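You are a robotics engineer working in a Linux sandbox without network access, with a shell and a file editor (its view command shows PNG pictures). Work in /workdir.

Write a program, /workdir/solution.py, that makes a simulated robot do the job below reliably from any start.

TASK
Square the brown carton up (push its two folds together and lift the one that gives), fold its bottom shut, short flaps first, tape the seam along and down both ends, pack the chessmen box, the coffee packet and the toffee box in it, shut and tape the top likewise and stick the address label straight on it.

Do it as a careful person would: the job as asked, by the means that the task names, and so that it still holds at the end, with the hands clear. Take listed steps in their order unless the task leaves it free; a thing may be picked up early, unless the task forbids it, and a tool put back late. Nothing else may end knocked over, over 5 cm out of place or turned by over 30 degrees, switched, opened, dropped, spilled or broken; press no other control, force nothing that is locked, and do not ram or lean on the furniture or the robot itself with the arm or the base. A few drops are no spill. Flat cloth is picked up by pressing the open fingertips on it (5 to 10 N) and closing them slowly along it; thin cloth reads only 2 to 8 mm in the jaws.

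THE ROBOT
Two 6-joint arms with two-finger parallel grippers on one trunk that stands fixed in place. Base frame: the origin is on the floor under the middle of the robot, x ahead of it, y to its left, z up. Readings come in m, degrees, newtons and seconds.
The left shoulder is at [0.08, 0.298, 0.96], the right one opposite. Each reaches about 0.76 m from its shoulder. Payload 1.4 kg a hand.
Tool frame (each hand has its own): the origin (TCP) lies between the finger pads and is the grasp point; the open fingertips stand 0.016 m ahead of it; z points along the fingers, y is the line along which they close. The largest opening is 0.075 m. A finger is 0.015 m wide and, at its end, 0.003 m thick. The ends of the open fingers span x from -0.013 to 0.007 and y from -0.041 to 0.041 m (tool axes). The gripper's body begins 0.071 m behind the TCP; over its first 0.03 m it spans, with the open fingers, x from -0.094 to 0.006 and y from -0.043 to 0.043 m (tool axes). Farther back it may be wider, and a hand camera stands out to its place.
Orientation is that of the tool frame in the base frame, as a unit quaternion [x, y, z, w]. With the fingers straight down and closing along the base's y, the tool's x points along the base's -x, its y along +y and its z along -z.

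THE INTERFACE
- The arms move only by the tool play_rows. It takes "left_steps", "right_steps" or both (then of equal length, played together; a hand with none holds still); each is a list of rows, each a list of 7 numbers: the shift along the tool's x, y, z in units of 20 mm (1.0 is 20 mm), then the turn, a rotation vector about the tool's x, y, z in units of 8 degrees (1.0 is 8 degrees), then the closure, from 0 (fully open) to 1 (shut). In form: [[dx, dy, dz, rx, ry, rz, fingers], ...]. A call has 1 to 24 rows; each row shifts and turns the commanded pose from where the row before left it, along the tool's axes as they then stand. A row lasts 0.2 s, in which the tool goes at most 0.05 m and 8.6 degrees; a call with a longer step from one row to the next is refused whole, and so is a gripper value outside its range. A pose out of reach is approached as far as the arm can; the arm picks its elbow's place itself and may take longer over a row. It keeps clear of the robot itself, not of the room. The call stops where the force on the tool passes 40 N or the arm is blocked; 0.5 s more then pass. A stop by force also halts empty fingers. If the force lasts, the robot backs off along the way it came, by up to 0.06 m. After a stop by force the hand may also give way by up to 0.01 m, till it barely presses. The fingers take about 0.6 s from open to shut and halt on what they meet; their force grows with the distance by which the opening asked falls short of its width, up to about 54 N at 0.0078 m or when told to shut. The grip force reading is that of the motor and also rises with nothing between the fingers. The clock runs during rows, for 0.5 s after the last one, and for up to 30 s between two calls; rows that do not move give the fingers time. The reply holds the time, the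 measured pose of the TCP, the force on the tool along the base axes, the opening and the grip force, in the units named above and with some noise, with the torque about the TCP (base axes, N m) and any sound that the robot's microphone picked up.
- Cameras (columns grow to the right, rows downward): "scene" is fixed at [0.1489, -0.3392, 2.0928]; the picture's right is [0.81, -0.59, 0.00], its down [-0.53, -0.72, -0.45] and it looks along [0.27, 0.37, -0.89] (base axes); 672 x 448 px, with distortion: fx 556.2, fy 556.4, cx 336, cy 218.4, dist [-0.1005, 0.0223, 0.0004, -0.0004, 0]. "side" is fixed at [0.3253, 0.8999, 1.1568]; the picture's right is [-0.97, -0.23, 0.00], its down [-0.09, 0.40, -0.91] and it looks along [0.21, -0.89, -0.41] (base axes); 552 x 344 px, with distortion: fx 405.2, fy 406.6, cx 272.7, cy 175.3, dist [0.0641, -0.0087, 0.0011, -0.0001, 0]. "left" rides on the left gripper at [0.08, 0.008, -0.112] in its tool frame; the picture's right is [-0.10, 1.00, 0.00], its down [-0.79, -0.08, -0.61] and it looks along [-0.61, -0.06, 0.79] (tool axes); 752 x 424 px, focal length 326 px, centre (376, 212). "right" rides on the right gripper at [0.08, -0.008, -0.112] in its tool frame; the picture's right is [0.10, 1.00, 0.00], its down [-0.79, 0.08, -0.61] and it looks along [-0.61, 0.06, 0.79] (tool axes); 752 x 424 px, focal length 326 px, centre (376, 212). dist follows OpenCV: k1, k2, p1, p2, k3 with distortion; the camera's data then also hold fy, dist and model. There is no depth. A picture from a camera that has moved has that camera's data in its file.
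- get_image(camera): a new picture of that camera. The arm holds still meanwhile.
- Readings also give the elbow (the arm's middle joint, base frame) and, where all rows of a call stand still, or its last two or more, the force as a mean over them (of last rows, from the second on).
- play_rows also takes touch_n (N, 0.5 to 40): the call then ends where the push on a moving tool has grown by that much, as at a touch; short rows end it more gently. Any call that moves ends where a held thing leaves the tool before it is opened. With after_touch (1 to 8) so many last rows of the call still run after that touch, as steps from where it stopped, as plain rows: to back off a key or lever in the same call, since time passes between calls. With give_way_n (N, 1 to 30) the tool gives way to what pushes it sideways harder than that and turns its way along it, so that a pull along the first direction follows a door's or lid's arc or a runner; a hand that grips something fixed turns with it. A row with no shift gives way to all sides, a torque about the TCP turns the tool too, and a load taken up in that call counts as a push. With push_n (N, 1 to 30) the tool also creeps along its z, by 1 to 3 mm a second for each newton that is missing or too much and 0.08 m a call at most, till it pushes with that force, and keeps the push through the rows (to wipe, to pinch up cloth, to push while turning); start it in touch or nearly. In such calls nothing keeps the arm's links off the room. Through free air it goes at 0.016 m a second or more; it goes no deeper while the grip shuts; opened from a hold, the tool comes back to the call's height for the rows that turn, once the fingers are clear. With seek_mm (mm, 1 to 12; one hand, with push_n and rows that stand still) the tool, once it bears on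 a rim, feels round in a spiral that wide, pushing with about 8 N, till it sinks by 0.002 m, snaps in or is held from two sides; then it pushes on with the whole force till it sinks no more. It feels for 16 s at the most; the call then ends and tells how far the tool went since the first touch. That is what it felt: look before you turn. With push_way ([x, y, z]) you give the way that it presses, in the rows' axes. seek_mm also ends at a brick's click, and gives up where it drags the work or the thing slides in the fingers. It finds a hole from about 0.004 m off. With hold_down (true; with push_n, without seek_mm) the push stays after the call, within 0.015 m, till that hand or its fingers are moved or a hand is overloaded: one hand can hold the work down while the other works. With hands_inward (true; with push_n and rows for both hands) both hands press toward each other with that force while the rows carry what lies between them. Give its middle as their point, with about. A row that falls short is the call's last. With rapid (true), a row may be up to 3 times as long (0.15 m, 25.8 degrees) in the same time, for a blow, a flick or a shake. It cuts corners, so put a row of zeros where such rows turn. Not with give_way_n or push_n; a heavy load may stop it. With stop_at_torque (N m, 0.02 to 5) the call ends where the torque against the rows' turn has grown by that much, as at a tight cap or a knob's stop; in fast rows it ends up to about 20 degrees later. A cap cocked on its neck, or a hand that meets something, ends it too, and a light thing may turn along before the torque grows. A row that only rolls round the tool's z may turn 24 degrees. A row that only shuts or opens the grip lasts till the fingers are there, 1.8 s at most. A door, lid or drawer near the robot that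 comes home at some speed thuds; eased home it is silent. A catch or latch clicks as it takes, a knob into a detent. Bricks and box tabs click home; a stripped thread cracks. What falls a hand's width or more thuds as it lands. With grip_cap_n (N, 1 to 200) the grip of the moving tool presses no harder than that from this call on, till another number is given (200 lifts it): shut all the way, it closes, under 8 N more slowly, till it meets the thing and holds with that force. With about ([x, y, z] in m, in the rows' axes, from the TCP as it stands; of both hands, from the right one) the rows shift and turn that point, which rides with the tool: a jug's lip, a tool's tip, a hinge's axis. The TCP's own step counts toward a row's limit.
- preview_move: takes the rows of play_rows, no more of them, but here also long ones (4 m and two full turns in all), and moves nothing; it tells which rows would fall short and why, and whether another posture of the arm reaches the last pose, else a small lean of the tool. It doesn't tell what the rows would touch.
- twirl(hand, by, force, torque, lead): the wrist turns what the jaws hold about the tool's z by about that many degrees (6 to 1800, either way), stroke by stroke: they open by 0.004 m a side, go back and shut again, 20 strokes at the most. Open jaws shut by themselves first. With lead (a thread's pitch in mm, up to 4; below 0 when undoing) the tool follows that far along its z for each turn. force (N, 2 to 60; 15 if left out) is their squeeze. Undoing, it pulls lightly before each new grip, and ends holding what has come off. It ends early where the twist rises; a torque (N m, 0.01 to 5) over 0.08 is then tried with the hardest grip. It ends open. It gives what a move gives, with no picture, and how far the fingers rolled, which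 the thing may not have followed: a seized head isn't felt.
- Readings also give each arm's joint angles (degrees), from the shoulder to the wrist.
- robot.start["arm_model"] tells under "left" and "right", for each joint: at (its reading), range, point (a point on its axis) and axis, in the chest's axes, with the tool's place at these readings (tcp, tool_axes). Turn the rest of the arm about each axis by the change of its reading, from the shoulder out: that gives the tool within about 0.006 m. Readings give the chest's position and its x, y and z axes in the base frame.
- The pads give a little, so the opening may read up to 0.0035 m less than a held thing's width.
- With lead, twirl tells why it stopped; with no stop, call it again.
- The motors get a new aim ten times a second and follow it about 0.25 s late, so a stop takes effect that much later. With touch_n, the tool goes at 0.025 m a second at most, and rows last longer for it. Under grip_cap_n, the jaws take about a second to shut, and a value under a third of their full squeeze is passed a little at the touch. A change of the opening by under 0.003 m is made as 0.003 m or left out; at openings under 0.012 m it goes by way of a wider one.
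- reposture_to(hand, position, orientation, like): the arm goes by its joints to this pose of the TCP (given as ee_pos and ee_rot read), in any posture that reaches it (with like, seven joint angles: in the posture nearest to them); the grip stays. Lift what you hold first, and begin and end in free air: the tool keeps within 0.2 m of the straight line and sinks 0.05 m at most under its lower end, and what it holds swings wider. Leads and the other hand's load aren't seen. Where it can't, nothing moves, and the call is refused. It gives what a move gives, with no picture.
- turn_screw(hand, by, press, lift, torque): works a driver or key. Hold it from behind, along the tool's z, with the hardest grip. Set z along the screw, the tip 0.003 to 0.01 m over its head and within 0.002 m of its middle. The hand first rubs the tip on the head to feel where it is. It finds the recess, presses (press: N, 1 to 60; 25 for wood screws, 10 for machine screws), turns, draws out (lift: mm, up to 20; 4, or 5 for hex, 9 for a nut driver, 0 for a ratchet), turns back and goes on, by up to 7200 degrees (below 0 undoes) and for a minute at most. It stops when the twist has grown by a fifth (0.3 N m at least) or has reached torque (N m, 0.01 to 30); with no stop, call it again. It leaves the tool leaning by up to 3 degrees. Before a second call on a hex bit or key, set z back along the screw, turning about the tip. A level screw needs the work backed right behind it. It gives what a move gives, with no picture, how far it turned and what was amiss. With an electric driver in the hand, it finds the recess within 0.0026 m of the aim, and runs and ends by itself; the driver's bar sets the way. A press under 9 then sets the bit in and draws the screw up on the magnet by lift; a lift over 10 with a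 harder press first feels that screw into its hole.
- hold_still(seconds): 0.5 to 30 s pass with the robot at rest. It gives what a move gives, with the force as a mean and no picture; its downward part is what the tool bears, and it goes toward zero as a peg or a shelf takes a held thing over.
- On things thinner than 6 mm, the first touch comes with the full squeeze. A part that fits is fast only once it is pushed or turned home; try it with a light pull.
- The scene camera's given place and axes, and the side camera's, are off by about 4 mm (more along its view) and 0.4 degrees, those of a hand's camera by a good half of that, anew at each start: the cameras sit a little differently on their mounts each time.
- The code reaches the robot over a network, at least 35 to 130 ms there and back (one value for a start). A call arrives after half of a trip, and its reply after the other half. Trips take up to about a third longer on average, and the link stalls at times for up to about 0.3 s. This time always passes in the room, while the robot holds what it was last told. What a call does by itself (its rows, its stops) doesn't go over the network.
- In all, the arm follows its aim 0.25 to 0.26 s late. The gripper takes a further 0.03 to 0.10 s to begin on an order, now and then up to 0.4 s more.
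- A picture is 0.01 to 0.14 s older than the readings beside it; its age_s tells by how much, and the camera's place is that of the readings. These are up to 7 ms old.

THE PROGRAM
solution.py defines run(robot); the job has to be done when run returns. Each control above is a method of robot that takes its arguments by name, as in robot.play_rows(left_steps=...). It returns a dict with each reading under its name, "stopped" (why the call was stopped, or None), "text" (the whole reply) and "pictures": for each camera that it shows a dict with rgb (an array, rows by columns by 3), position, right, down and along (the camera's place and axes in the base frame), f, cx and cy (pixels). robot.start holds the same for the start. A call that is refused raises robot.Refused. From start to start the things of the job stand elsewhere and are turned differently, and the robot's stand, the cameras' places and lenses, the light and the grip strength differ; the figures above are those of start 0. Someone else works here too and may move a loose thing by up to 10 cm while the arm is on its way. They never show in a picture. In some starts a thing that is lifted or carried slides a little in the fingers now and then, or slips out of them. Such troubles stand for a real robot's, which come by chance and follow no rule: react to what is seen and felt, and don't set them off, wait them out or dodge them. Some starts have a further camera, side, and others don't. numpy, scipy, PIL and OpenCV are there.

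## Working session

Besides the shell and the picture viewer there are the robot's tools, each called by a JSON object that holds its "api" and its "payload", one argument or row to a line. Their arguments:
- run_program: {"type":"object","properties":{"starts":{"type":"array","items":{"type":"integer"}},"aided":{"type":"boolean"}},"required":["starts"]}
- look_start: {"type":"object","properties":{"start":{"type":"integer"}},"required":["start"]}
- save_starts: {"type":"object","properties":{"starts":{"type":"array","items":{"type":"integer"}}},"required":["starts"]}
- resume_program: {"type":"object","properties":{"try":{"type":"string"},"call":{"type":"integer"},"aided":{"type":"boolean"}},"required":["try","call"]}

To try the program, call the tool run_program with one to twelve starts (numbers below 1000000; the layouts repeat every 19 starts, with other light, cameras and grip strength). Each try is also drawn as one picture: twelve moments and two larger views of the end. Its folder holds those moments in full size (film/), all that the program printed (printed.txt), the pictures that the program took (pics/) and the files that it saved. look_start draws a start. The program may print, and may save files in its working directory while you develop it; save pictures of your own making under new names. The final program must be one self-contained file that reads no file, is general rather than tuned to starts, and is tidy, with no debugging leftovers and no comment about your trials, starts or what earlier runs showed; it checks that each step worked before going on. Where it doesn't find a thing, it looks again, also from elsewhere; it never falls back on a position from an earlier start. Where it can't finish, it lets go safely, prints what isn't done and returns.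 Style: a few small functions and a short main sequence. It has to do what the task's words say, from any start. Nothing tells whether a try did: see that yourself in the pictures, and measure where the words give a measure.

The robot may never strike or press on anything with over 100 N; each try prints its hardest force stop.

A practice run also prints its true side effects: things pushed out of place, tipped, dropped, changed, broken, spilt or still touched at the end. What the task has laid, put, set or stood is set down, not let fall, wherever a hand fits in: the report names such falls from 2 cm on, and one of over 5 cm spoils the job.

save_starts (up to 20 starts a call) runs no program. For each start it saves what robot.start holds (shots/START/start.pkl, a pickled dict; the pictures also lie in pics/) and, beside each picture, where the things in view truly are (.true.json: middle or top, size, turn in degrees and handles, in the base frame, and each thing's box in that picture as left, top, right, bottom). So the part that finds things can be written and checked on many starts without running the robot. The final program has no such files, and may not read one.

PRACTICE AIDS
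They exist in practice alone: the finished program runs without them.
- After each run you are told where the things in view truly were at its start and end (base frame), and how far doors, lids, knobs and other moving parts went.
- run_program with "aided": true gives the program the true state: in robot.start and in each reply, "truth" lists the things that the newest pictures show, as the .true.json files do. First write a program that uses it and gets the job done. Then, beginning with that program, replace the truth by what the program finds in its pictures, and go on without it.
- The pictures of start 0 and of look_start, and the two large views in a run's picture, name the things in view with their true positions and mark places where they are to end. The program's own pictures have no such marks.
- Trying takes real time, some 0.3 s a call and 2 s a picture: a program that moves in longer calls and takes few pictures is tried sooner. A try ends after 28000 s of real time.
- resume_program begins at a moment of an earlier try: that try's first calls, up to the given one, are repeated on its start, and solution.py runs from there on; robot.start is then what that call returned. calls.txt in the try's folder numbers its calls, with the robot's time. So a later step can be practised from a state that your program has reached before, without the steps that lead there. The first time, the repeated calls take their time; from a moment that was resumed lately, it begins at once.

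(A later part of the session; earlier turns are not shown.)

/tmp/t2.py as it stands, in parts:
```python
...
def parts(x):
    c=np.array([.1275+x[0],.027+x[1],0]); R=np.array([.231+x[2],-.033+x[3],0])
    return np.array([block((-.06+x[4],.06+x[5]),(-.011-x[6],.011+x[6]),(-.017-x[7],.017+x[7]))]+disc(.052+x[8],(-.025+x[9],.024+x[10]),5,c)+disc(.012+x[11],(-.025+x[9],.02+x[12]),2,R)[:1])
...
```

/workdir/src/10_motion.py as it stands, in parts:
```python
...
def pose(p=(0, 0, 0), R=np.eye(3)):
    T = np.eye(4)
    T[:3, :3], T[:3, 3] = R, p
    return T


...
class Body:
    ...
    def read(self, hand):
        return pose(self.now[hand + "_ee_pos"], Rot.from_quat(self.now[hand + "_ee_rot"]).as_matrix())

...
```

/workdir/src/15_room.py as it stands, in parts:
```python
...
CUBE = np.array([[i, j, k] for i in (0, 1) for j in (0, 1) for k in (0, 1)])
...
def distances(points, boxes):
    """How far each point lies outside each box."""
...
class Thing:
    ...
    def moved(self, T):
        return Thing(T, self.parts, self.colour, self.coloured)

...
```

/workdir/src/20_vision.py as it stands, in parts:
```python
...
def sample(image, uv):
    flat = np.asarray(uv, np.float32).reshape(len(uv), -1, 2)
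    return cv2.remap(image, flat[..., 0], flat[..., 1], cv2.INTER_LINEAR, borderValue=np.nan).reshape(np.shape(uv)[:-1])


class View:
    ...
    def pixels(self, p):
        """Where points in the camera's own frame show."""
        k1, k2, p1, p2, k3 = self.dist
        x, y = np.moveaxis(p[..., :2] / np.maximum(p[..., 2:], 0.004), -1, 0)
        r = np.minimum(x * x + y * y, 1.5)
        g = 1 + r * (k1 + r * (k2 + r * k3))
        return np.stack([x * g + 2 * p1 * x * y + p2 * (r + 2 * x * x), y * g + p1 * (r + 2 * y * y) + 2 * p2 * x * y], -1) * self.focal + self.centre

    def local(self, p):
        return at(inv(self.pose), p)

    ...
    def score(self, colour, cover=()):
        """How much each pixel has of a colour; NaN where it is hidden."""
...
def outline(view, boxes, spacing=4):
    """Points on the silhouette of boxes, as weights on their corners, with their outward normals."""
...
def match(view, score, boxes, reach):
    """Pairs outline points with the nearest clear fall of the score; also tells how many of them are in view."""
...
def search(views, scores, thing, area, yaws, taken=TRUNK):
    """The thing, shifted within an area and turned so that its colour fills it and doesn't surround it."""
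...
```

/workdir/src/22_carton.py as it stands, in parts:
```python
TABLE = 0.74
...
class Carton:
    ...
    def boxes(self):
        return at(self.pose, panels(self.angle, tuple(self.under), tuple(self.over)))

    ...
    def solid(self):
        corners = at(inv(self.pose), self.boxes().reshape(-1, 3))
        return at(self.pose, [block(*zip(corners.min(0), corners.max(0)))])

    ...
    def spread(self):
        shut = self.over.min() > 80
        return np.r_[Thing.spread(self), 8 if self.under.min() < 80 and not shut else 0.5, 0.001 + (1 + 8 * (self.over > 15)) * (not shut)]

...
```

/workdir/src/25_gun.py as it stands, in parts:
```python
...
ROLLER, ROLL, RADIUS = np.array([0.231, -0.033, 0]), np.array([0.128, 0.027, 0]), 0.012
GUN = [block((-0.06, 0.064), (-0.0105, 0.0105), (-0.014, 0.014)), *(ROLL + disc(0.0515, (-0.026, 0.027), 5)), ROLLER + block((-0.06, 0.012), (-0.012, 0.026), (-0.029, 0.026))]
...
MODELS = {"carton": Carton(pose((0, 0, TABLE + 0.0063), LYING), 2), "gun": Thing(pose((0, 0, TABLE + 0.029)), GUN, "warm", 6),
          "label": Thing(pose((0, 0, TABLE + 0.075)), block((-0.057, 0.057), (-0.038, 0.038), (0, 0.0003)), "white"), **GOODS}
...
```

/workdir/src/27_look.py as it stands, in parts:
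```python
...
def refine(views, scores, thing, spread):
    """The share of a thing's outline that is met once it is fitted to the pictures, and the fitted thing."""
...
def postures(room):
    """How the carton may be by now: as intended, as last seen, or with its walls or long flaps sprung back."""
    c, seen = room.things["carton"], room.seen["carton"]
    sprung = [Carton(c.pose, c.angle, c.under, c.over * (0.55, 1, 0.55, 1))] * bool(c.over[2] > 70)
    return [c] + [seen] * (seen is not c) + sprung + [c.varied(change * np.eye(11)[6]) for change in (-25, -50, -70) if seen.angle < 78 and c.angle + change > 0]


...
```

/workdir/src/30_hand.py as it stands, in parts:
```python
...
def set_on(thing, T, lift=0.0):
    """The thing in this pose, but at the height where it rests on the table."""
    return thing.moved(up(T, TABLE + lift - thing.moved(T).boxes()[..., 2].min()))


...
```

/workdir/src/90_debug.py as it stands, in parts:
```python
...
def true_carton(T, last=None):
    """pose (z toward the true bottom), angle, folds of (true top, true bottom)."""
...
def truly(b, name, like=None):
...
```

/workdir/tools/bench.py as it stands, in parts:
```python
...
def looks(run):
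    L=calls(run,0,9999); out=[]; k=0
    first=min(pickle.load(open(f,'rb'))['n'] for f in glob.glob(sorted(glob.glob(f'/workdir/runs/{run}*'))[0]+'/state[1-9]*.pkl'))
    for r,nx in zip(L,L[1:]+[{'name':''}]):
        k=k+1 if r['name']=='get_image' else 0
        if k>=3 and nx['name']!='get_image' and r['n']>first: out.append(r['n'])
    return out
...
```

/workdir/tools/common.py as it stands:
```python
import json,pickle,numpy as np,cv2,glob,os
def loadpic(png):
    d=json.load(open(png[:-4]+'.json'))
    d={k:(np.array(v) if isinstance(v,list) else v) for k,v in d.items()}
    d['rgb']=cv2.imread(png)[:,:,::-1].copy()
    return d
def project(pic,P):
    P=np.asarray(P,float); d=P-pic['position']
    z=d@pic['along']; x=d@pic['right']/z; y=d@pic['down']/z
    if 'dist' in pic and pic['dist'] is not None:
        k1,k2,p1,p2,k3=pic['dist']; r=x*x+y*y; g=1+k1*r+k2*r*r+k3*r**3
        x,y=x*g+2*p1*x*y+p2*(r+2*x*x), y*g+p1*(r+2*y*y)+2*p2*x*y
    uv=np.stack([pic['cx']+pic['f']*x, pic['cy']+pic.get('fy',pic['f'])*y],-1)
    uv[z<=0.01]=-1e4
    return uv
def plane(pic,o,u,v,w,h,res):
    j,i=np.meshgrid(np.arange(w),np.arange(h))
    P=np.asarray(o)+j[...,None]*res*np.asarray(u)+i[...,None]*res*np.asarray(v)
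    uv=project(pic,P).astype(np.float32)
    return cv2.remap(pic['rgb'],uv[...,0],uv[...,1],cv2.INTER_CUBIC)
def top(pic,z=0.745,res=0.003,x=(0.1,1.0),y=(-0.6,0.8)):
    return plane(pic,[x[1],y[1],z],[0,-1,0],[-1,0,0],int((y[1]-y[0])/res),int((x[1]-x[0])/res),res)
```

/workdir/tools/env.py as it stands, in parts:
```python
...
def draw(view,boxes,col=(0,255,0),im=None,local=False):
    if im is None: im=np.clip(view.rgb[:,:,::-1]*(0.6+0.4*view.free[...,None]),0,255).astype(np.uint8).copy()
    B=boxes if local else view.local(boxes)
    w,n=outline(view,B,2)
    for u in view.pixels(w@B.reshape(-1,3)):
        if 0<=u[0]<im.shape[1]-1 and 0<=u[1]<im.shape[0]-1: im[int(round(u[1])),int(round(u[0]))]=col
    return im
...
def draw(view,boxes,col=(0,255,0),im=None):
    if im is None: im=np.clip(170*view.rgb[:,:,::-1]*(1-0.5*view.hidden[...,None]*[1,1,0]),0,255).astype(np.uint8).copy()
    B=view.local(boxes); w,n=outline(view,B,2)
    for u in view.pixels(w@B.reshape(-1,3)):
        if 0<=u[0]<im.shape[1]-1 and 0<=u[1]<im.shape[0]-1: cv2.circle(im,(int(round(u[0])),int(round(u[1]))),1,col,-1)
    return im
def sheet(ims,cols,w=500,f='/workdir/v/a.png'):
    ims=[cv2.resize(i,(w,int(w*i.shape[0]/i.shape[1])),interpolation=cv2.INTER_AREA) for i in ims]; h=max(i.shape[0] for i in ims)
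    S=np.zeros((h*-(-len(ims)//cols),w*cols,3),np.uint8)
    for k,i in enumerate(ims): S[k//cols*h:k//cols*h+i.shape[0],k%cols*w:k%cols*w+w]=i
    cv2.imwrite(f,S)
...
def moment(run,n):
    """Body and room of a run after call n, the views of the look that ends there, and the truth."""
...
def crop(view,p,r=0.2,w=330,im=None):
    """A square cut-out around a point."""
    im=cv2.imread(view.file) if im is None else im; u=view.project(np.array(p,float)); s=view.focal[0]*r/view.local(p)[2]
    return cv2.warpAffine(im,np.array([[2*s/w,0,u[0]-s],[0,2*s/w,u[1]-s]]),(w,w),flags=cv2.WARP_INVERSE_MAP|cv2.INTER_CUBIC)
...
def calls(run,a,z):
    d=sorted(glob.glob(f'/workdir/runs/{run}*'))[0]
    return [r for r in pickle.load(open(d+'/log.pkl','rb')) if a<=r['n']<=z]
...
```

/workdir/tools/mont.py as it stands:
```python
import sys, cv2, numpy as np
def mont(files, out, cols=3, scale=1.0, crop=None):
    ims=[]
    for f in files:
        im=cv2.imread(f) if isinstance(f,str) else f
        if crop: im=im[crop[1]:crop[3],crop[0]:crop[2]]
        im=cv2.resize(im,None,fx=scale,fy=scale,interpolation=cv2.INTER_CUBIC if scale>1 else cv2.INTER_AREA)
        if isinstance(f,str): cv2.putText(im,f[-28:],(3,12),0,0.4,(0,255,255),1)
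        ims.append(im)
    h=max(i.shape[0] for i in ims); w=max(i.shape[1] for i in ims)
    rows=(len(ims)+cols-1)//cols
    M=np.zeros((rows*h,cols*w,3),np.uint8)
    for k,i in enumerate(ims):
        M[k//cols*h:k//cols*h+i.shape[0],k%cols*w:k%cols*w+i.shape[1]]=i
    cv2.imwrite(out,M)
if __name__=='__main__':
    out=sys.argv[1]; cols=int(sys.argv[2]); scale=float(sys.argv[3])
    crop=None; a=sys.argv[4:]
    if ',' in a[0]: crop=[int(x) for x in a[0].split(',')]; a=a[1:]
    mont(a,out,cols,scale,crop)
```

```bash
cd /workdir; for d in runs/07[0-8]_*; do a=$(grep -h " flap [123] " $d/printed.txt | sed 's/.*\(flap .\).*ov=\[\([^]]*\)\].*/\1:\2;/' | tr -s ' ' | tr '\n' ' '); [ -n "$a" ] && echo "$(basename $d) $a"; done; cat > /tmp/a.py <<'E'
exec(open('/workdir/tools/env.py').read())
for r in calls('078_start47',279,288):
    T={t['name']:t for t in r.get('truth') or []}
    try: P,a,f=true_carton(T); s=f"{P[:3,3].round(3)} {P[:3,2].round(2)}"
    except Exception as e: s='-'
    print(r['n'],r['name'],r.get('time'),s,r.get('left_ee_pos'),r.get('right_ee_pos'),r.get('stopped'))
E
python3 /tmp/a.py
```

```text
070_start16 flap 1:-11 146 0 0; flap 3: 0 91 0 100; flap 2: 2 90 90 96; 
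074_start16 flap 1:-10 140 1 0; flap 3: 0 85 1 96; flap 2: 1 90 90 90; 
075_start20 flap 1:-11 147 0 0; flap 3: 0 90 0 98; flap 2: 3 90 90 94; 
075_start22 flap 1:-11 144 0 0; flap 3: 0 89 0 99; flap 2: 3 90 90 90; 
078_start39 flap 1:-11 147 0 0; flap 3: 0 90 0 95; flap 2: 2 90 90 97; 
078_start47 flap 1:-11 146 0 0; flap 3: 0 89 0 96; flap 2: 4 90 90 92; 
078_start55 flap 1:-11 142 0 0; flap 3: 0 87 0 95; flap 2: 7 86 3 97; 
279 play_rows 515.7 [0.431 0.113 0.866] [-0. -0.  1.] [0.4698, 0.2383, 0.8692] [0.3132, 0.0514, 0.8776] None
280 play_rows 521.1 [0.406 0.135 0.853] [ 0.87  0.1  -0.48] [0.4078, 0.2576, 0.9068] [0.4336, 0.0159, 0.9228] None
281 play_rows 522.0 [0.408 0.136 0.839] [ 0.82  0.17 -0.54] [0.4067, 0.2566, 0.8947] [0.446, 0.0174, 0.8968] None
282 play_rows 524.8 [0.339 0.12  0.818] [ 0.98  0.22 -0.  ] [0.3986, 0.2818, 0.8704] [0.4567, -0.01, 0.8677] None
283 play_rows 528.4 [0.339 0.12  0.818] [ 0.98  0.22 -0.  ] [0.3151, 0.3538, 1.0329] [0.4569, -0.0099, 0.8679] None
284 play_rows 529.8 [0.339 0.12  0.818] [ 0.98  0.22 -0.  ] [0.3154, 0.3541, 1.0328] [0.4569, -0.01, 0.8679] None
285 get_image None [0.339 0.12  0.818] [ 0.98  0.22 -0.  ] None None None
286 get_image None [0.339 0.12  0.818] [ 0.98  0.22 -0.  ] None None None
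287 get_image None [0.339 0.12  0.818] [ 0.98  0.22 -0.  ] None None None
288 get_image None [0.34  0.12  0.818] [ 0.98  0.22 -0.  ] None None None
```

```bash
cd /workdir; for d in runs/0[5-7]*; do grep -h -A8 " turned " $d/printed.txt | grep " turned \| carton " | cut -c1-100 | sed "s/^/$(basename $d)/"; done
```

```text
070_start16 turned #226 [0.442 0.095 0.841] yaw=-65.0 z=-0.03 a=90 un=[90 90 90 90] ov=[1 0 1 1] | l [ 2  0 -3]
070_start16  see #232 carton met=0.86/1 [0.441 0.092 0.819] yaw=-64.7 z=0.00 a=90 un=[91 90 90 90] ov=[1 1 2 2]
070_start16  see #238 carton met=0.77/1 [0.441 0.091 0.819] yaw=-64.7 z=0.00 a=90 un=[91 90 90 90] ov=[1 1 2 2]
070_start16  see #243 carton met=0.92/1 [0.441 0.092 0.82 ] yaw=-64.6 z=0.01 a=90 un=[91 90 90 90] ov=[1 1 2 2]
075_start20 turned #409 [0.432 0.087 0.841] yaw=-67.9 z=0.31 a=93 un=[90 90 90 90] ov=[0 0 1 1] | l [6 0 2] 2d 
075_start20  see #415 carton met=0.87/1 [0.434 0.087 0.818] yaw=-66.6 z=-0.00 a=93 un=[90 90 90 90] ov=[1 0 0 1
075_start20  see #422 carton met=0.82/2 [0.434 0.087 0.818] yaw=-66.8 z=-0.00 a=93 un=[90 90 90 90] ov=[1 1 1 1
075_start20  see #427 carton met=0.89/1 [0.434 0.087 0.818] yaw=-66.9 z=-0.00 a=93 un=[90 90 90 90] ov=[1 1 1 2
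075_start20  see #440 carton met=0.68/1 [0.396 0.108 0.794] yaw=46.8 z=1.00 a=93 un=[90 90 90 90] ov=[2 2 1 1] 
075_start20  see #447 carton met=0.68/2 [0.396 0.108 0.794] yaw=47.7 z=1.00 a=93 un=[90 90 90 90] ov=[2 2 1 1] 
075_start22 turned #309 [0.415 0.085 0.845] yaw=-68.6 z=0.42 a=93 un=[90 90 90 90] ov=[0 0 1 1] | l [ 6 -1 -1] 
075_start22  see #315 carton met=0.87/1 [0.413 0.077 0.818] yaw=-71.3 z=-0.00 a=94 un=[90 90 90 90] ov=[0 0 0 1
075_start22  see #322 carton met=0.81/2 [0.413 0.077 0.818] yaw=-71.5 z=-0.00 a=94 un=[90 90 90 90] ov=[0 1 0 1
075_start22  see #328 carton met=0.79/1 [0.412 0.079 0.818] yaw=-71.7 z=-0.00 a=94 un=[90 90 90 90] ov=[-1  1  
075_start22  see #337 carton met=0.78/1 [0.441 0.095 0.819] yaw=-62.6 z=-0.00 a=94 un=[90 90 90 90] ov=[-1  1  
078_start47 turned #281 [0.408 0.136 0.839] yaw=-80.2 z=0.54 a=93 un=[90 90 90 90] ov=[1 0 1 1] | l [ 2 -3  1] 
078_start47  see #288 carton met=0.47/3 [0.333 0.119 0.819] yaw=-77.7 z=-0.00 a=92 un=[52 90 56 91] ov=[0 0 1 0
078_start47  see #295 carton met=0.58/1 [0.333 0.119 0.819] yaw=-77.5 z=-0.00 a=92 un=[52 90 56 91] ov=[0 1 1 1
078_start47Trouble: no flap of the carton is within reach
078_start47  see #300 carton met=0.60/1 [0.333 0.119 0.819] yaw=-77.4 z=-0.00 a=92 un=[52 90 56 91] ov=[0 1 1 2
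```

```bash
cd /workdir; cat src/80_main.py src/22_carton.py src/30_hand.py; cat > /tmp/a.py <<'E'
exec(open('/workdir/tools/env.py').read())
b,room,V,T=moment('078_start47',272)
c=room.things['carton']; print(c, room.seen['carton']); t=truly(b,'carton',c); ims=[]
S=[v.score('brown') for v in V]
for g in postures(room): print(*refine(V,S,g,g.spread()))
m,t=refine(V,S,c,c.spread())
for v,s in zip(V,S):
    ims.append(crop(v,t.pose[:3,3],0.22,380,draw(v,t.boxes())))
for v,s in zip(V,S):
    ims.append(crop(v,t.pose[:3,3],0.22,380,cv2.cvtColor(np.uint8(np.nan_to_num(s,nan=0.4)*255),cv2.COLOR_GRAY2BGR)))
sheet(ims,len(V),380)
E
python3 /tmp/a.py
```

```text
def free_hands(b, room):
    """Stop pressing, put back what is carried, let go of the carton and draw the hands back. Only the label stays in hand."""
    b.move(**{hand: b.goal[hand].T for hand in HANDS})
    for hand in HANDS:
        if hand in room.held and hand in b.clamped and b.opening(hand) > 0.01:
            put(b, room, hand, room.things[room.held[hand][0]].pose)
        elif hand in b.clamped or b.closure[hand] == 1 and b.opening(hand) > 0.001:
            let_go(b, room, hand, b.opening(hand) + 0.03)
            b.move(**{hand: back(b.goal[hand].T, 0.04)}, speed=0.08)
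    free = [hand for hand in HANDS if hand not in room.held]
    for hand in free * 3:
        try:
            rest(b, room, hand)
        except Trouble as trouble:
            print("Trouble:", trouble)
            b.move(**{hand: back(b.goal[hand].T, 0.04)}, speed=0.06)
    rest(b, room, *free)


def review(b, room):
    """See where everything is now."""
    views = look(b)
    for name in [name for name in room.things if name in MODELS and not room.held]:
        guesses = postures(room) if name == "carton" else [room.things[name]]
        if not locate(room, name, views, guesses) and name in ("carton", *room.lost):
            find(b, room, name, *guesses)


def with_room(*steps):
    def step(b, room):
        for part in (make_room, *steps):
            part(b, room)
    return step


def put_gun_back(b, room):
    if effort(room.things["gun"].pose, room.homes["gun"]) > 0.08:
        move_gun(b, room, [room.homes["gun"]])
        rest(b, room, "left")


STEPS = [("find the things", survey), ("plan the work", plan_places), ("lay the carton ready", with_room(slide_flat)), ("square the carton", with_room(square)), ("stand it up", with_room(stand)),
         ("shut and tape the bottom", with_room(fold, tape)), ("lay the carton on its side", with_room(lay)), ("stand it on its bottom", with_room(stand)),
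         *((f"pack the {name}", partial(pack, name=name)) for name in GOODS),
         ("shut and tape the top", with_room(fold, tape)), ("stick the label on", address), ("put the tape gun back", put_gun_back)]


def attempt(b, room, step):
    """Do a step from free hands and a fresh look; if something goes wrong, begin it again."""
    for _ in range(5):
        try:
            if room.places:
                free_hands(b, room)
                review(b, room)
            step(b, room)
            return True
        except (Trouble, b.robot.Refused) as trouble:
            print("Trouble:", trouble)
            troubled(b, room)  # dbg
    return False


def work(b, room, first=0, last=99):
    for k, (text, step) in list(enumerate(STEPS))[first:last + 1]:
        mark(b, room, k, text)
        if not attempt(b, room, step):
            print("Not done:", "; ".join(text for text, _ in STEPS[k:]))
            return attempt(b, room, free_hands)


def run(robot):
    b = Body(robot)
    work(b, Room(b))


TABLE = 0.74
LONG, WIDE, CARD, FLAP = 0.22, 0.15, 0.0035, 0.075
RIM = (0.0507, 0.047)
TOP, SHUT = RIM[0] + CARD, (90, 90, 90, 90)


class Carton:
    """x runs along the seam and z along the tube. Sides 0 to 3 face -y, +x, +y and -x; folds are in degrees, inward."""

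    colour, coloured = "brown", None

    def __init__(self, T, angle=90, under=(0, 0, 0, 0), over=(0, 0, 0, 0)):
        self.pose, self.angle, self.under, self.over = T, angle, np.array(under, float), np.array(over, float)

    def wall(self, side):
        """The frame at the middle of a wall's inner face, with y inward."""
        middle = (-WIDE / 2 * turn(Z, self.angle) @ X, LONG / 2 * X)[side % 2]
        return self.pose @ spun(Z, side // 2 * 180) @ pose(middle, turn(Z, side % 2 * self.angle))

    def flap(self, side, fold=None, under=False):
        """The frame at the middle of a flap's crease, with y inward and z along the flap."""
        fold = (self.under if under else self.over)[side] if fold is None else fold
        return self.wall(side) @ spun(Y, 180 * under) @ pose(RIM[side % 2] * Z, turn(X, -fold))

    def boxes(self):
        return at(self.pose, panels(self.angle, tuple(self.under), tuple(self.over)))

    def moved(self, T):
        return Carton(T, self.angle, self.under, self.over)

    def stands(self):
        return abs(self.pose[2, 2]) > 0.7

    def solid(self):
        corners = at(inv(self.pose), self.boxes().reshape(-1, 3))
        return at(self.pose, [block(*zip(corners.min(0), corners.max(0)))])

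    def varied(self, x):
        rise = abs(self.pose[2, 1]) * WIDE / 2 * np.diff(np.sin(np.radians([self.angle, self.angle + x[6]])))
        return Carton(up(self.pose @ nudge(x), rise), self.angle + x[6], self.under, self.over + x[7:])

    def spread(self):
        shut = self.over.min() > 80
        return np.r_[Thing.spread(self), 8 if self.under.min() < 80 and not shut else 0.5, 0.001 + (1 + 8 * (self.over > 15)) * (not shut)]

    def __repr__(self):  # dbg
        return f"{self.pose[:3, 3].round(3)} yaw={heading(self.pose):.1f} z={self.pose[2, 2]:.2f} a={self.angle:.0f} un={self.under.round().astype(int)} ov={self.over.round().astype(int)}"  # dbg

    def renamed(self, R):
        """The same carton, described in that one of its frames which is nearest to these axes."""
        order = [2, 1, 0, 3]
        flipped = Carton(self.pose @ spun(X, 180), 180 - self.angle, self.over[order], self.under[order])
        turned = [Carton(c.pose @ spun(Z, 180), c.angle, np.roll(c.under, 2), np.roll(c.over, 2)) for c in (self, flipped)]
        return max([self, flipped] + turned, key=lambda c: np.sum(c.pose[:3, :3] * R))


@lru_cache
def panels(angle, under, over):
    """The walls and flaps as boxes in the carton's frame."""
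    carton, boxes = Carton(np.eye(4), angle, under, over), []
    for side in range(4):
        half, rim = (LONG, WIDE)[side % 2] / 2, RIM[side % 2]
        boxes.append(at(carton.wall(side), block((-half, half), (-CARD, 0), (-rim, rim))))
        boxes += [at(carton.flap(side, under=end), block((0.003 - half, half - 0.003), (-CARD, 0), (0, FLAP))) for end in (True, False)]
    return np.array(boxes)


def on_flap(along, out, skew, facing):
    """The tool's pose in a flap's frame, with the jaws on its two faces."""
    return tip((along, -CARD / 2, out), turn(Y, skew) @ aim(-Z, facing * X))


def grid(xs, ys, yaws):
    """Poses on the floor's plan; x and y are in centimetres."""
    turns = [turn(Z, yaw) for yaw in yaws]
    return [pose((x / 100, y / 100, 0), R) for x, y, R in product(xs, ys, turns)]


def effort(A, B):
    """A handicap for going from one pose to another."""
    return 3 * np.linalg.norm((A - B)[:2, 3]) + 0.25 * np.linalg.norm((A - B)[:3, :3])


def set_on(thing, T, lift=0.0):
    """The thing in this pose, but at the height where it rests on the table."""
    return thing.moved(up(T, TABLE + lift - thing.moved(T).boxes()[..., 2].min()))


def footprint(T, *spans):
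    """A place on the table, as rectangles around a pose."""
    return Thing(up(T, TABLE - T[2, 3]), [block(x, y, (0, 0.15)) for x, y in spans])


def confirm(b, room, name, views=None):
    """Make sure, with the hand close by, that a thing is still where it was."""
    before = room.things[name]
    if not locate(room, name, views or look(b), [before]):
        room.lost.add(name)
        raise Trouble(f"the {name} is out of sight")
    require(effort(before.pose, room.things[name].pose) < 0.1, f"the {name} has moved")
    return room.things[name]


def clamp(b, hand, width, force=200):
    b.grip(hand, 1, 6, grip_cap_n=force)
    require(0.85 * width - 0.002 < b.opening(hand) < width + 0.006, f"the {hand} hand has no proper grip")
    b.clamped[hand] = b.opening(hand)


def let_go(b, room, hand, gap):
    room.held.pop(hand, None)
    b.load[hand] = (0, Z)
    b.grip(hand, max(0, 1 - gap / 0.075), 3)


def pick(b, room, hand, name, grip):
    """Take the gun or a good from above and lift it a little."""
    weight, force = (2, 16) if name in GOODS else (3, 200)
    b.closure[hand] = 0 if name in GOODS else 0.3
    room.travel(hand, up(room.things[name].pose @ grip, 0.055), keep=0.02, rest=1)
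    thing = confirm(b, room, name)
    b.move(**{hand: [up(thing.pose @ grip, 0.05), thing.pose @ grip]}, speed=0.07)
    clamp(b, hand, thing.size[1], force)
    check(b, room, "gripped")
    room.homes.setdefault(name, thing.pose)
    room.lost.add(name)
    room.held[hand], b.load[hand] = (name, grip), (weight, at(inv(grip), thing.parts.mean((0, 1))))
    b.move(**{hand: up(thing.pose @ grip, 0.025)}, speed=0.08)


def put(b, room, hand, T):
    name, grip = room.held[hand]
    thing = set_on(room.things[name], T)
    room.travel(hand, up(thing.pose @ grip, 0.025), keep=0.015, speed=0.15)
    b.move(**{hand: thing.pose @ grip}, speed=0.05)
    check(b, room, "put")
    room.things[name] = thing
    let_go(b, room, hand, thing.size[1] + 0.03)
    b.move(**{hand: up(thing.pose @ grip, 0.055)}, speed=0.1)


def from_above(grip, *poses):
    return [up(T @ grip, z) for T in poses for z in (0.055, 0)]


def pressers(hand, points):
    """Options for pressing on these points with the edge of the shut fingers."""
    side = 1 if hand == "left" else -1
    for azimuth, tilt, facing in product(range(-30, 121, 15), (25, 40, 52, 62), (1, -1)):
        R = turn(Z, -side * azimuth) @ turn(Y, -tilt) @ turn(Z, 90 * facing) @ DOWN
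        way = [tip(p, R, (0, -0.003 * facing, TIP)) for p in points]
        yield {hand: way + [back(way[0], 0.03), back(way[-1], 0.03)]}, tilt / 150 + abs(azimuth - 75) / 300, way


def drag(b, room, name, goal, spots, force):
    """Slide a thing toward the goal by fingertips on these spots of it, pressed down with this force."""
    thing, ways = room.things[name], {}
    poses = [blend(thing.pose, goal, s) for s in np.linspace(0, 1, 5)]
    for hand, spot in spots.items():
        ways[hand] = require(room.choose(pressers(hand, [at(T, spot) for T in poses]), ("fingers", name), gap=0), f"the {name} is out of reach")
        b.closure[hand] = 1
        room.travel(hand, back(ways[hand][0], 0.03), keep=0.02, rest=1)
    confirm(b, room, name)
    room.things[name] = thing.moved(goal)
    b.move(**{h: [w[0], Step(w[0], -force * Z)] + [Step(B, force * (0.5 * unit((B - A)[:3, 3] + 1e-4 * Z) - Z)) for A, B in zip(w, w[1:])]
              for h, w in ways.items()}, speed=0.06)
    check(b, room, "dragged")
    b.move(**{h: [w[-1], back(w[-1], 0.03)] for h, w in ways.items()}, speed=0.08, rest=1)
    find(b, room, name, *(thing.moved(T) for T in poses[::-1]))
    rest(b, room, *spots)
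[0.421 0.114 0.866] yaw=47.0 z=1.00 a=86 un=[0 0 0 0] ov=[51 90 56 90] [0.421 0.114 0.866] yaw=47.0 z=1.00 a=86 un=[0 0 0 0] ov=[51 90 56 90]
0.4689507494646681 [0.421 0.114 0.866] yaw=47.0 z=1.00 a=86 un=[0 0 0 0] ov=[51 90 60 90]
0.4689507494646681 [0.421 0.114 0.866] yaw=47.0 z=1.00 a=86 un=[0 0 0 0] ov=[51 90 60 90]
```

View /workdir/v/a.png

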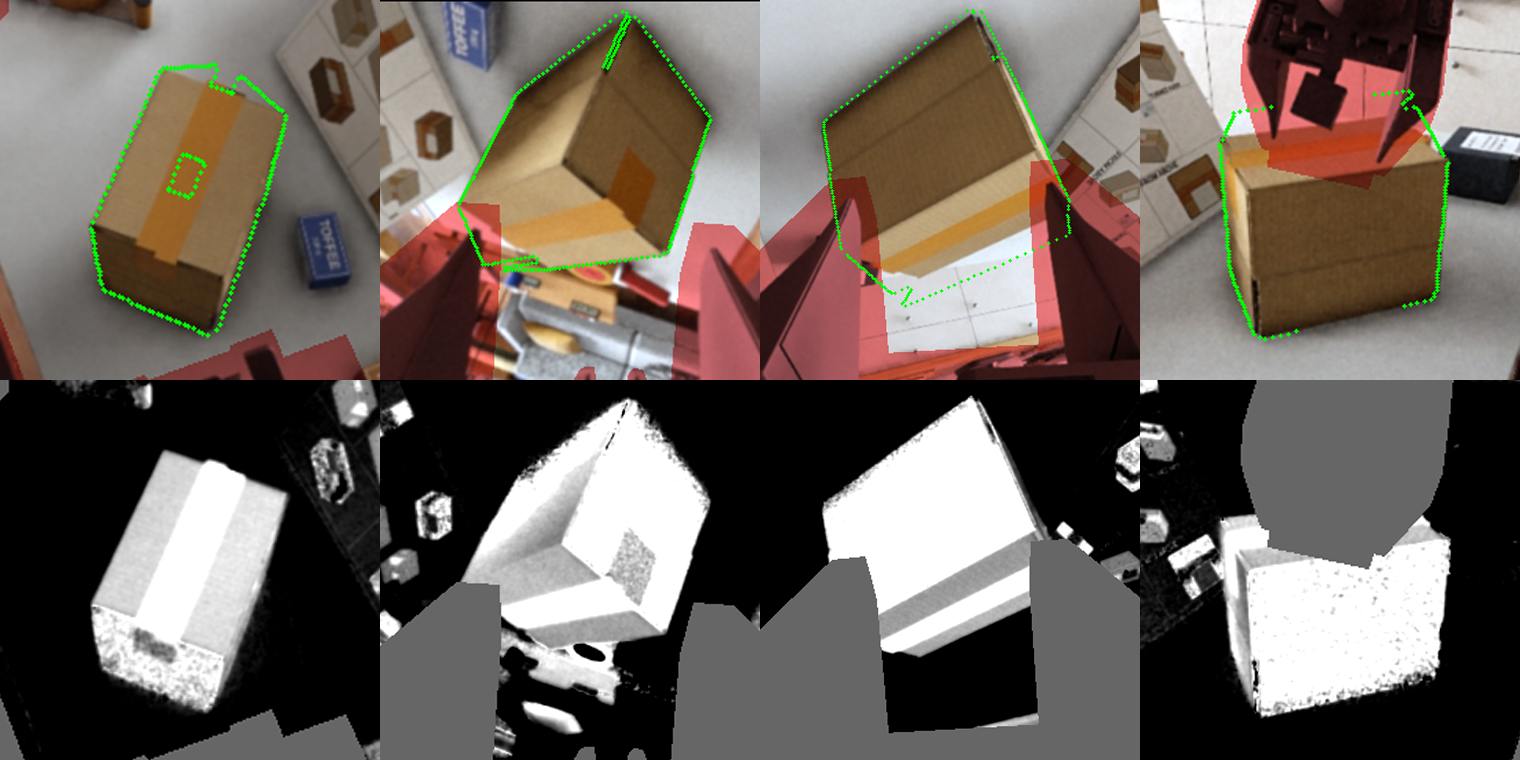

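```bash
cd /workdir; grep " carton " runs/078_start47/printed.txt | grep "#2[0-7]"; cat > /tmp/a.py <<'E'
exec(open('/workdir/tools/env.py').read())
b,_,V,T=moment('078_start47',272)
_,room,_,_=moment('078_start47',270); room.body=b
c=room.things['carton']; print(c, room.seen['carton'], room.lost); t=truly(b,'carton',c); ims=[]
S=[v.score('brown') for v in V]
for g in postures(room): print(*refine(V,S,g,g.spread()))
for n,t in room.things.items(): print(n,t.pose[:3,3].round(3), distances(np.array([[*c.pose[:2, 3], TABLE + 0.004]]), t.solid()).min())
E
python3 /tmp/a.py
```

```text
  see #225 carton met=0.49/3 [0.418 0.121 0.866] yaw=46.3 z=1.00 a=90 un=[0 0 0 0] ov=[90 90 90 90] err=[-4  1  0] 1.0 a3
  see #267 carton met=0.41/3 [0.422 0.116 0.866] yaw=46.9 z=1.00 a=90 un=[0 0 0 0] ov=[90 90 90 90] err=[-5  1  0] 1.5 a2
== 6 lay the carton on its side #267 t=501 cpu=46
  see #272 carton met=0.44/6 [0.421 0.114 0.866] yaw=47.0 z=1.00 a=86 un=[0 0 0 0] ov=[51 90 56 90] err=[-6  0  0] 1.5 a-2
  see #278 carton met=0.62/1 [0.422 0.115 0.866] yaw=45.6 z=1.00 a=84 un=[0 0 0 0] ov=[52 91 56 90] err=[-6  1  0] 0.1 a-3
[0.422 0.116 0.866] yaw=46.9 z=1.00 a=90 un=[0 0 0 0] ov=[90 90 90 90] [0.422 0.116 0.866] yaw=46.9 z=1.00 a=90 un=[0 0 0 0] ov=[90 90 90 90] {'gun'}
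0.42657342657342656 [0.422 0.116 0.866] yaw=46.9 z=1.00 a=89 un=[0 0 0 0] ov=[90 90 90 90]
0.42657342657342656 [0.422 0.116 0.866] yaw=46.9 z=1.00 a=89 un=[0 0 0 0] ov=[90 90 90 90]
0.47468354430379744 [0.421 0.114 0.866] yaw=47.0 z=1.00 a=86 un=[0 0 0 0] ov=[51 90 56 90]
carton [0.422 0.116 0.866] -0.003999973030819032
table [0. 0. 0.] 0.0040000000000000036
leaflet [0.657 0.117 0.74 ] 0.23482222789139254
gun [0.321 0.6   0.769] 0.3340967009700832
label [ 0.299 -0.255  0.815] 0.3468382332223202
feeder [ 0.299 -0.255  0.815] 0.3130426975231298
chessmen box [ 0.557 -0.199  0.761] 0.2742698374334306
coffee packet [ 0.454 -0.288  0.76 ] 0.3508249949467853
toffee box [0.566 0.021 0.757] 0.13742727252124787
```

```bash
cd /workdir; cat > /tmp/a.py <<'E'
exec(open('/workdir/tools/bench.py').read().split("if __name__")[0])
def mets(V,S,t):
    out=[]
    for reach,minpx in ((0.004,1.25),(0.008,1.25),(0.008,2),(0.012,2)):
        k=n=0
        for v,s in zip(V,S):
            B=v.local(t.boxes()[:t.coloured]); (w,nn,tg,r),shown=match(v,s,B,reach*1.3)
            m=np.abs(((v.pixels(w@B.reshape(-1,3))-tg)*nn).sum(1)); k+=(m<np.maximum(r/1.3/2,minpx)).sum(); n+=shown
        out.append(k/max(n,15))
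    return out+[n]
R={}; rng=np.random.default_rng(0)
for run in sys.argv[1].split(','):
    shift=None
    for n in looks(run)[::3]:
        b,room,V,T=moment(run,n)
        if shift is None: shift=pose((room.things['carton'].pose-truly(b,'carton',room.things['carton']).pose)[:3,3]*(1,1,0))
        tr={name:truly(b,name,room.things[name] if name=='carton' else MODELS[name]) for name in room.things if name in MODELS}
        tr={k:t.moved(shift@t.pose) for k,t in tr.items() if t}
        for name,t in tr.items():
            if name in [h[0] for h in room.held.values()] or (name!='label' and abs(set_on(t,t.pose).pose[2,3]-t.pose[2,3])>0.005): continue
            others=[o for k,o in tr.items() if k!=name]+[room.things['feeder']]*(name!='label')
            S=[v.score(t.colour,[box for o in others if v.local(o.pose[:3,3])[2]<v.local(t.pose[:3,3])[2] or {o.colour,t.colour}=={'brown','wood'} for box in o.boxes()]) for v in V]
            g=refine(V,S,t,t.spread())[1]; R.setdefault((name,1),[]).append(mets(V,S,g))
            taken=np.concatenate([o.solid() for o in others]+[room.things['leaflet'].solid(),[t.pose[:3,3]+(CUBE-0.5)*(0.08,0.08,0.3)]])
            area=np.c_[t.pose[:2,3]-0.14,t.pose[:2,3]+0.14]; area[0,0]=max(area[0,0],room.things['table'].parts[0,0,0]+0.04)
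            f=refine(V,S,search(V,S,t,area,range(-54,55,12),taken),t.spread())[1]
            if np.linalg.norm((f.pose-g.pose)[:2,3])>0.025: R.setdefault((name,0),[]).append(mets(V,S,f))
pickle.dump(R,open(f'/tmp/R{sys.argv[2]}.pkl','wb'))
E
(python3 /tmp/a.py 075_start20,078_start47,078_start55 0 & python3 /tmp/a.py 075_start22,078_start39,075_start28,075_start25 1; wait); python3 - <<'E'
import pickle,numpy as np
R={}
for k in (0,1):
    for key,v in pickle.load(open(f'/tmp/R{k}.pkl','rb')).items(): R.setdefault(key,[]).extend(v)
for key in sorted(R):
    A=np.array(R[key]); A=A[A[:,4]>25] if key[1] else A
    print(key,len(A),*[np.percentile(A[:,j],(2,10,50) if key[1] else (50,90,100)).round(2) for j in range(4)], np.percentile(A[:,4],(10,50)))
E
```

```text
('carton', 0) 76 [0.17 0.48 0.57] [0.22 0.52 0.62] [0.23 0.53 0.62] [0.28 0.54 0.63] [277. 380.]
('carton', 1) 80 [0.58 0.68 0.82] [0.76 0.83 0.95] [0.76 0.83 0.95] [0.83 0.89 0.97] [266.2 391.5]
('chessmen box', 0) 64 [0.25 0.4  0.49] [0.32 0.45 0.54] [0.33 0.46 0.55] [0.38 0.48 0.62] [23.3 55. ]
('chessmen box', 1) 58 [0.58 0.67 0.86] [0.72 0.82 0.97] [0.73 0.85 1.  ] [0.86 0.94 1.  ] [35. 62.]
('coffee packet', 0) 70 [0.16 0.33 0.54] [0.21 0.39 0.62] [0.23 0.4  0.62] [0.24 0.42 0.62] [16.8 40. ]
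('coffee packet', 1) 59 [0.65 0.76 1.  ] [0.8  0.84 1.  ] [0.81 0.88 1.  ] [0.91 0.94 1.  ] [30. 41.]
('gun', 0) 81 [0.41 0.63 0.82] [0.44 0.67 0.86] [0.48 0.72 0.86] [0.52 0.72 0.89] [53. 88.]
('gun', 1) 79 [0.51 0.57 0.72] [0.57 0.64 0.81] [0.59 0.67 0.82] [0.61 0.71 0.85] [55.8 81. ]
('label', 0) 83 [0.27 0.47 0.65] [0.29 0.48 0.65] [0.29 0.48 0.65] [0.3  0.51 0.65] [44.2 79. ]
('label', 1) 54 [0.61 0.73 0.87] [0.61 0.73 0.88] [0.73 0.79 0.89] [0.73 0.79 0.9 ] [30.  79.5]
('toffee box', 0) 74 [0.21 0.33 0.42] [0.26 0.37 0.51] [0.27 0.37 0.53] [0.28 0.39 0.53] [25. 61.]
('toffee box', 1) 68 [0.55 0.7  0.93] [0.65 0.87 1.  ] [0.65 0.91 1.  ] [0.73 0.93 1.  ] [41.  59.5]
```

```bash
cd /workdir; cat > /tmp/a.py <<'E'
exec(open('/workdir/tools/bench.py').read().split("if __name__")[0])
A={}
for run in '075_start20,078_start47,078_start55,075_start22,075_start28'.split(','):
    for n in looks(run)[::5]:
        b,room,V,T=moment(run,n); t=truly(b,'gun',MODELS['gun'])
        if not t or room.held or abs(t.pose[2,3]-0.769)>0.005: continue
        c=truly(b,'carton',room.things['carton'])
        S=[v.score('warm',c.boxes() if v.local(c.pose[:3,3])[2]<v.local(t.pose[:3,3])[2] else []) for v in V]; g=refine(V,S,t,t.spread())[1]
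        for v,s in zip(V,S):
            B=v.local(g.boxes()[:6]); w0,n0=outline(v,B); (w,nn,tg,r),shown=match(v,s,B,0.012)
            if not len(w0): continue
            uv=v.pixels(w0@B.reshape(-1,3)); vis=np.isfinite(sample(s,uv+3*n0)+sample(s,uv-3*n0))
            ok=np.abs(((v.pixels(w@B.reshape(-1,3))-tg)*nn).sum(1))<np.maximum(r*0.42,2)
            for W,k in ((w0[vis],1),(w[ok],0)):
                for p in W@np.array(GUN[:6]).reshape(-1,3):
                    key=('h',int(p[0]//0.03)) if p[0]<0.066 else ('r',int(np.degrees(np.arctan2(*(p-ROLL)[1::-1]))//30*30))
                    A.setdefault(key,[0,0])[k]+=1; A.setdefault((v.camera,0),[0,0])[k]+=1
print(*[f'{k}:{a[0]/a[1]:.2f}/{a[1]}' for k,a in sorted(A.items())])
E
python3 /tmp/a.py
```

```text
('h', -2):0.86/371 ('h', -1):0.97/236 ('h', 0):0.97/238 ('h', 1):0.91/269 ('h', 2):0.73/111 ('r', -180):0.99/215 ('r', -150):0.88/210 ('r', -120):1.03/155 ('r', -90):1.07/210 ('r', -60):0.61/315 ('r', -30):0.47/290 ('r', 0):0.78/324 ('r', 30):1.02/207 ('r', 60):0.79/111 ('r', 90):0.72/106 ('r', 120):0.82/90 ('r', 150):0.87/113 ('r', 180):1.00/17 ('right', 0):0.75/869 ('scene', 0):0.91/1806 ('side', 0):0.81/913
```

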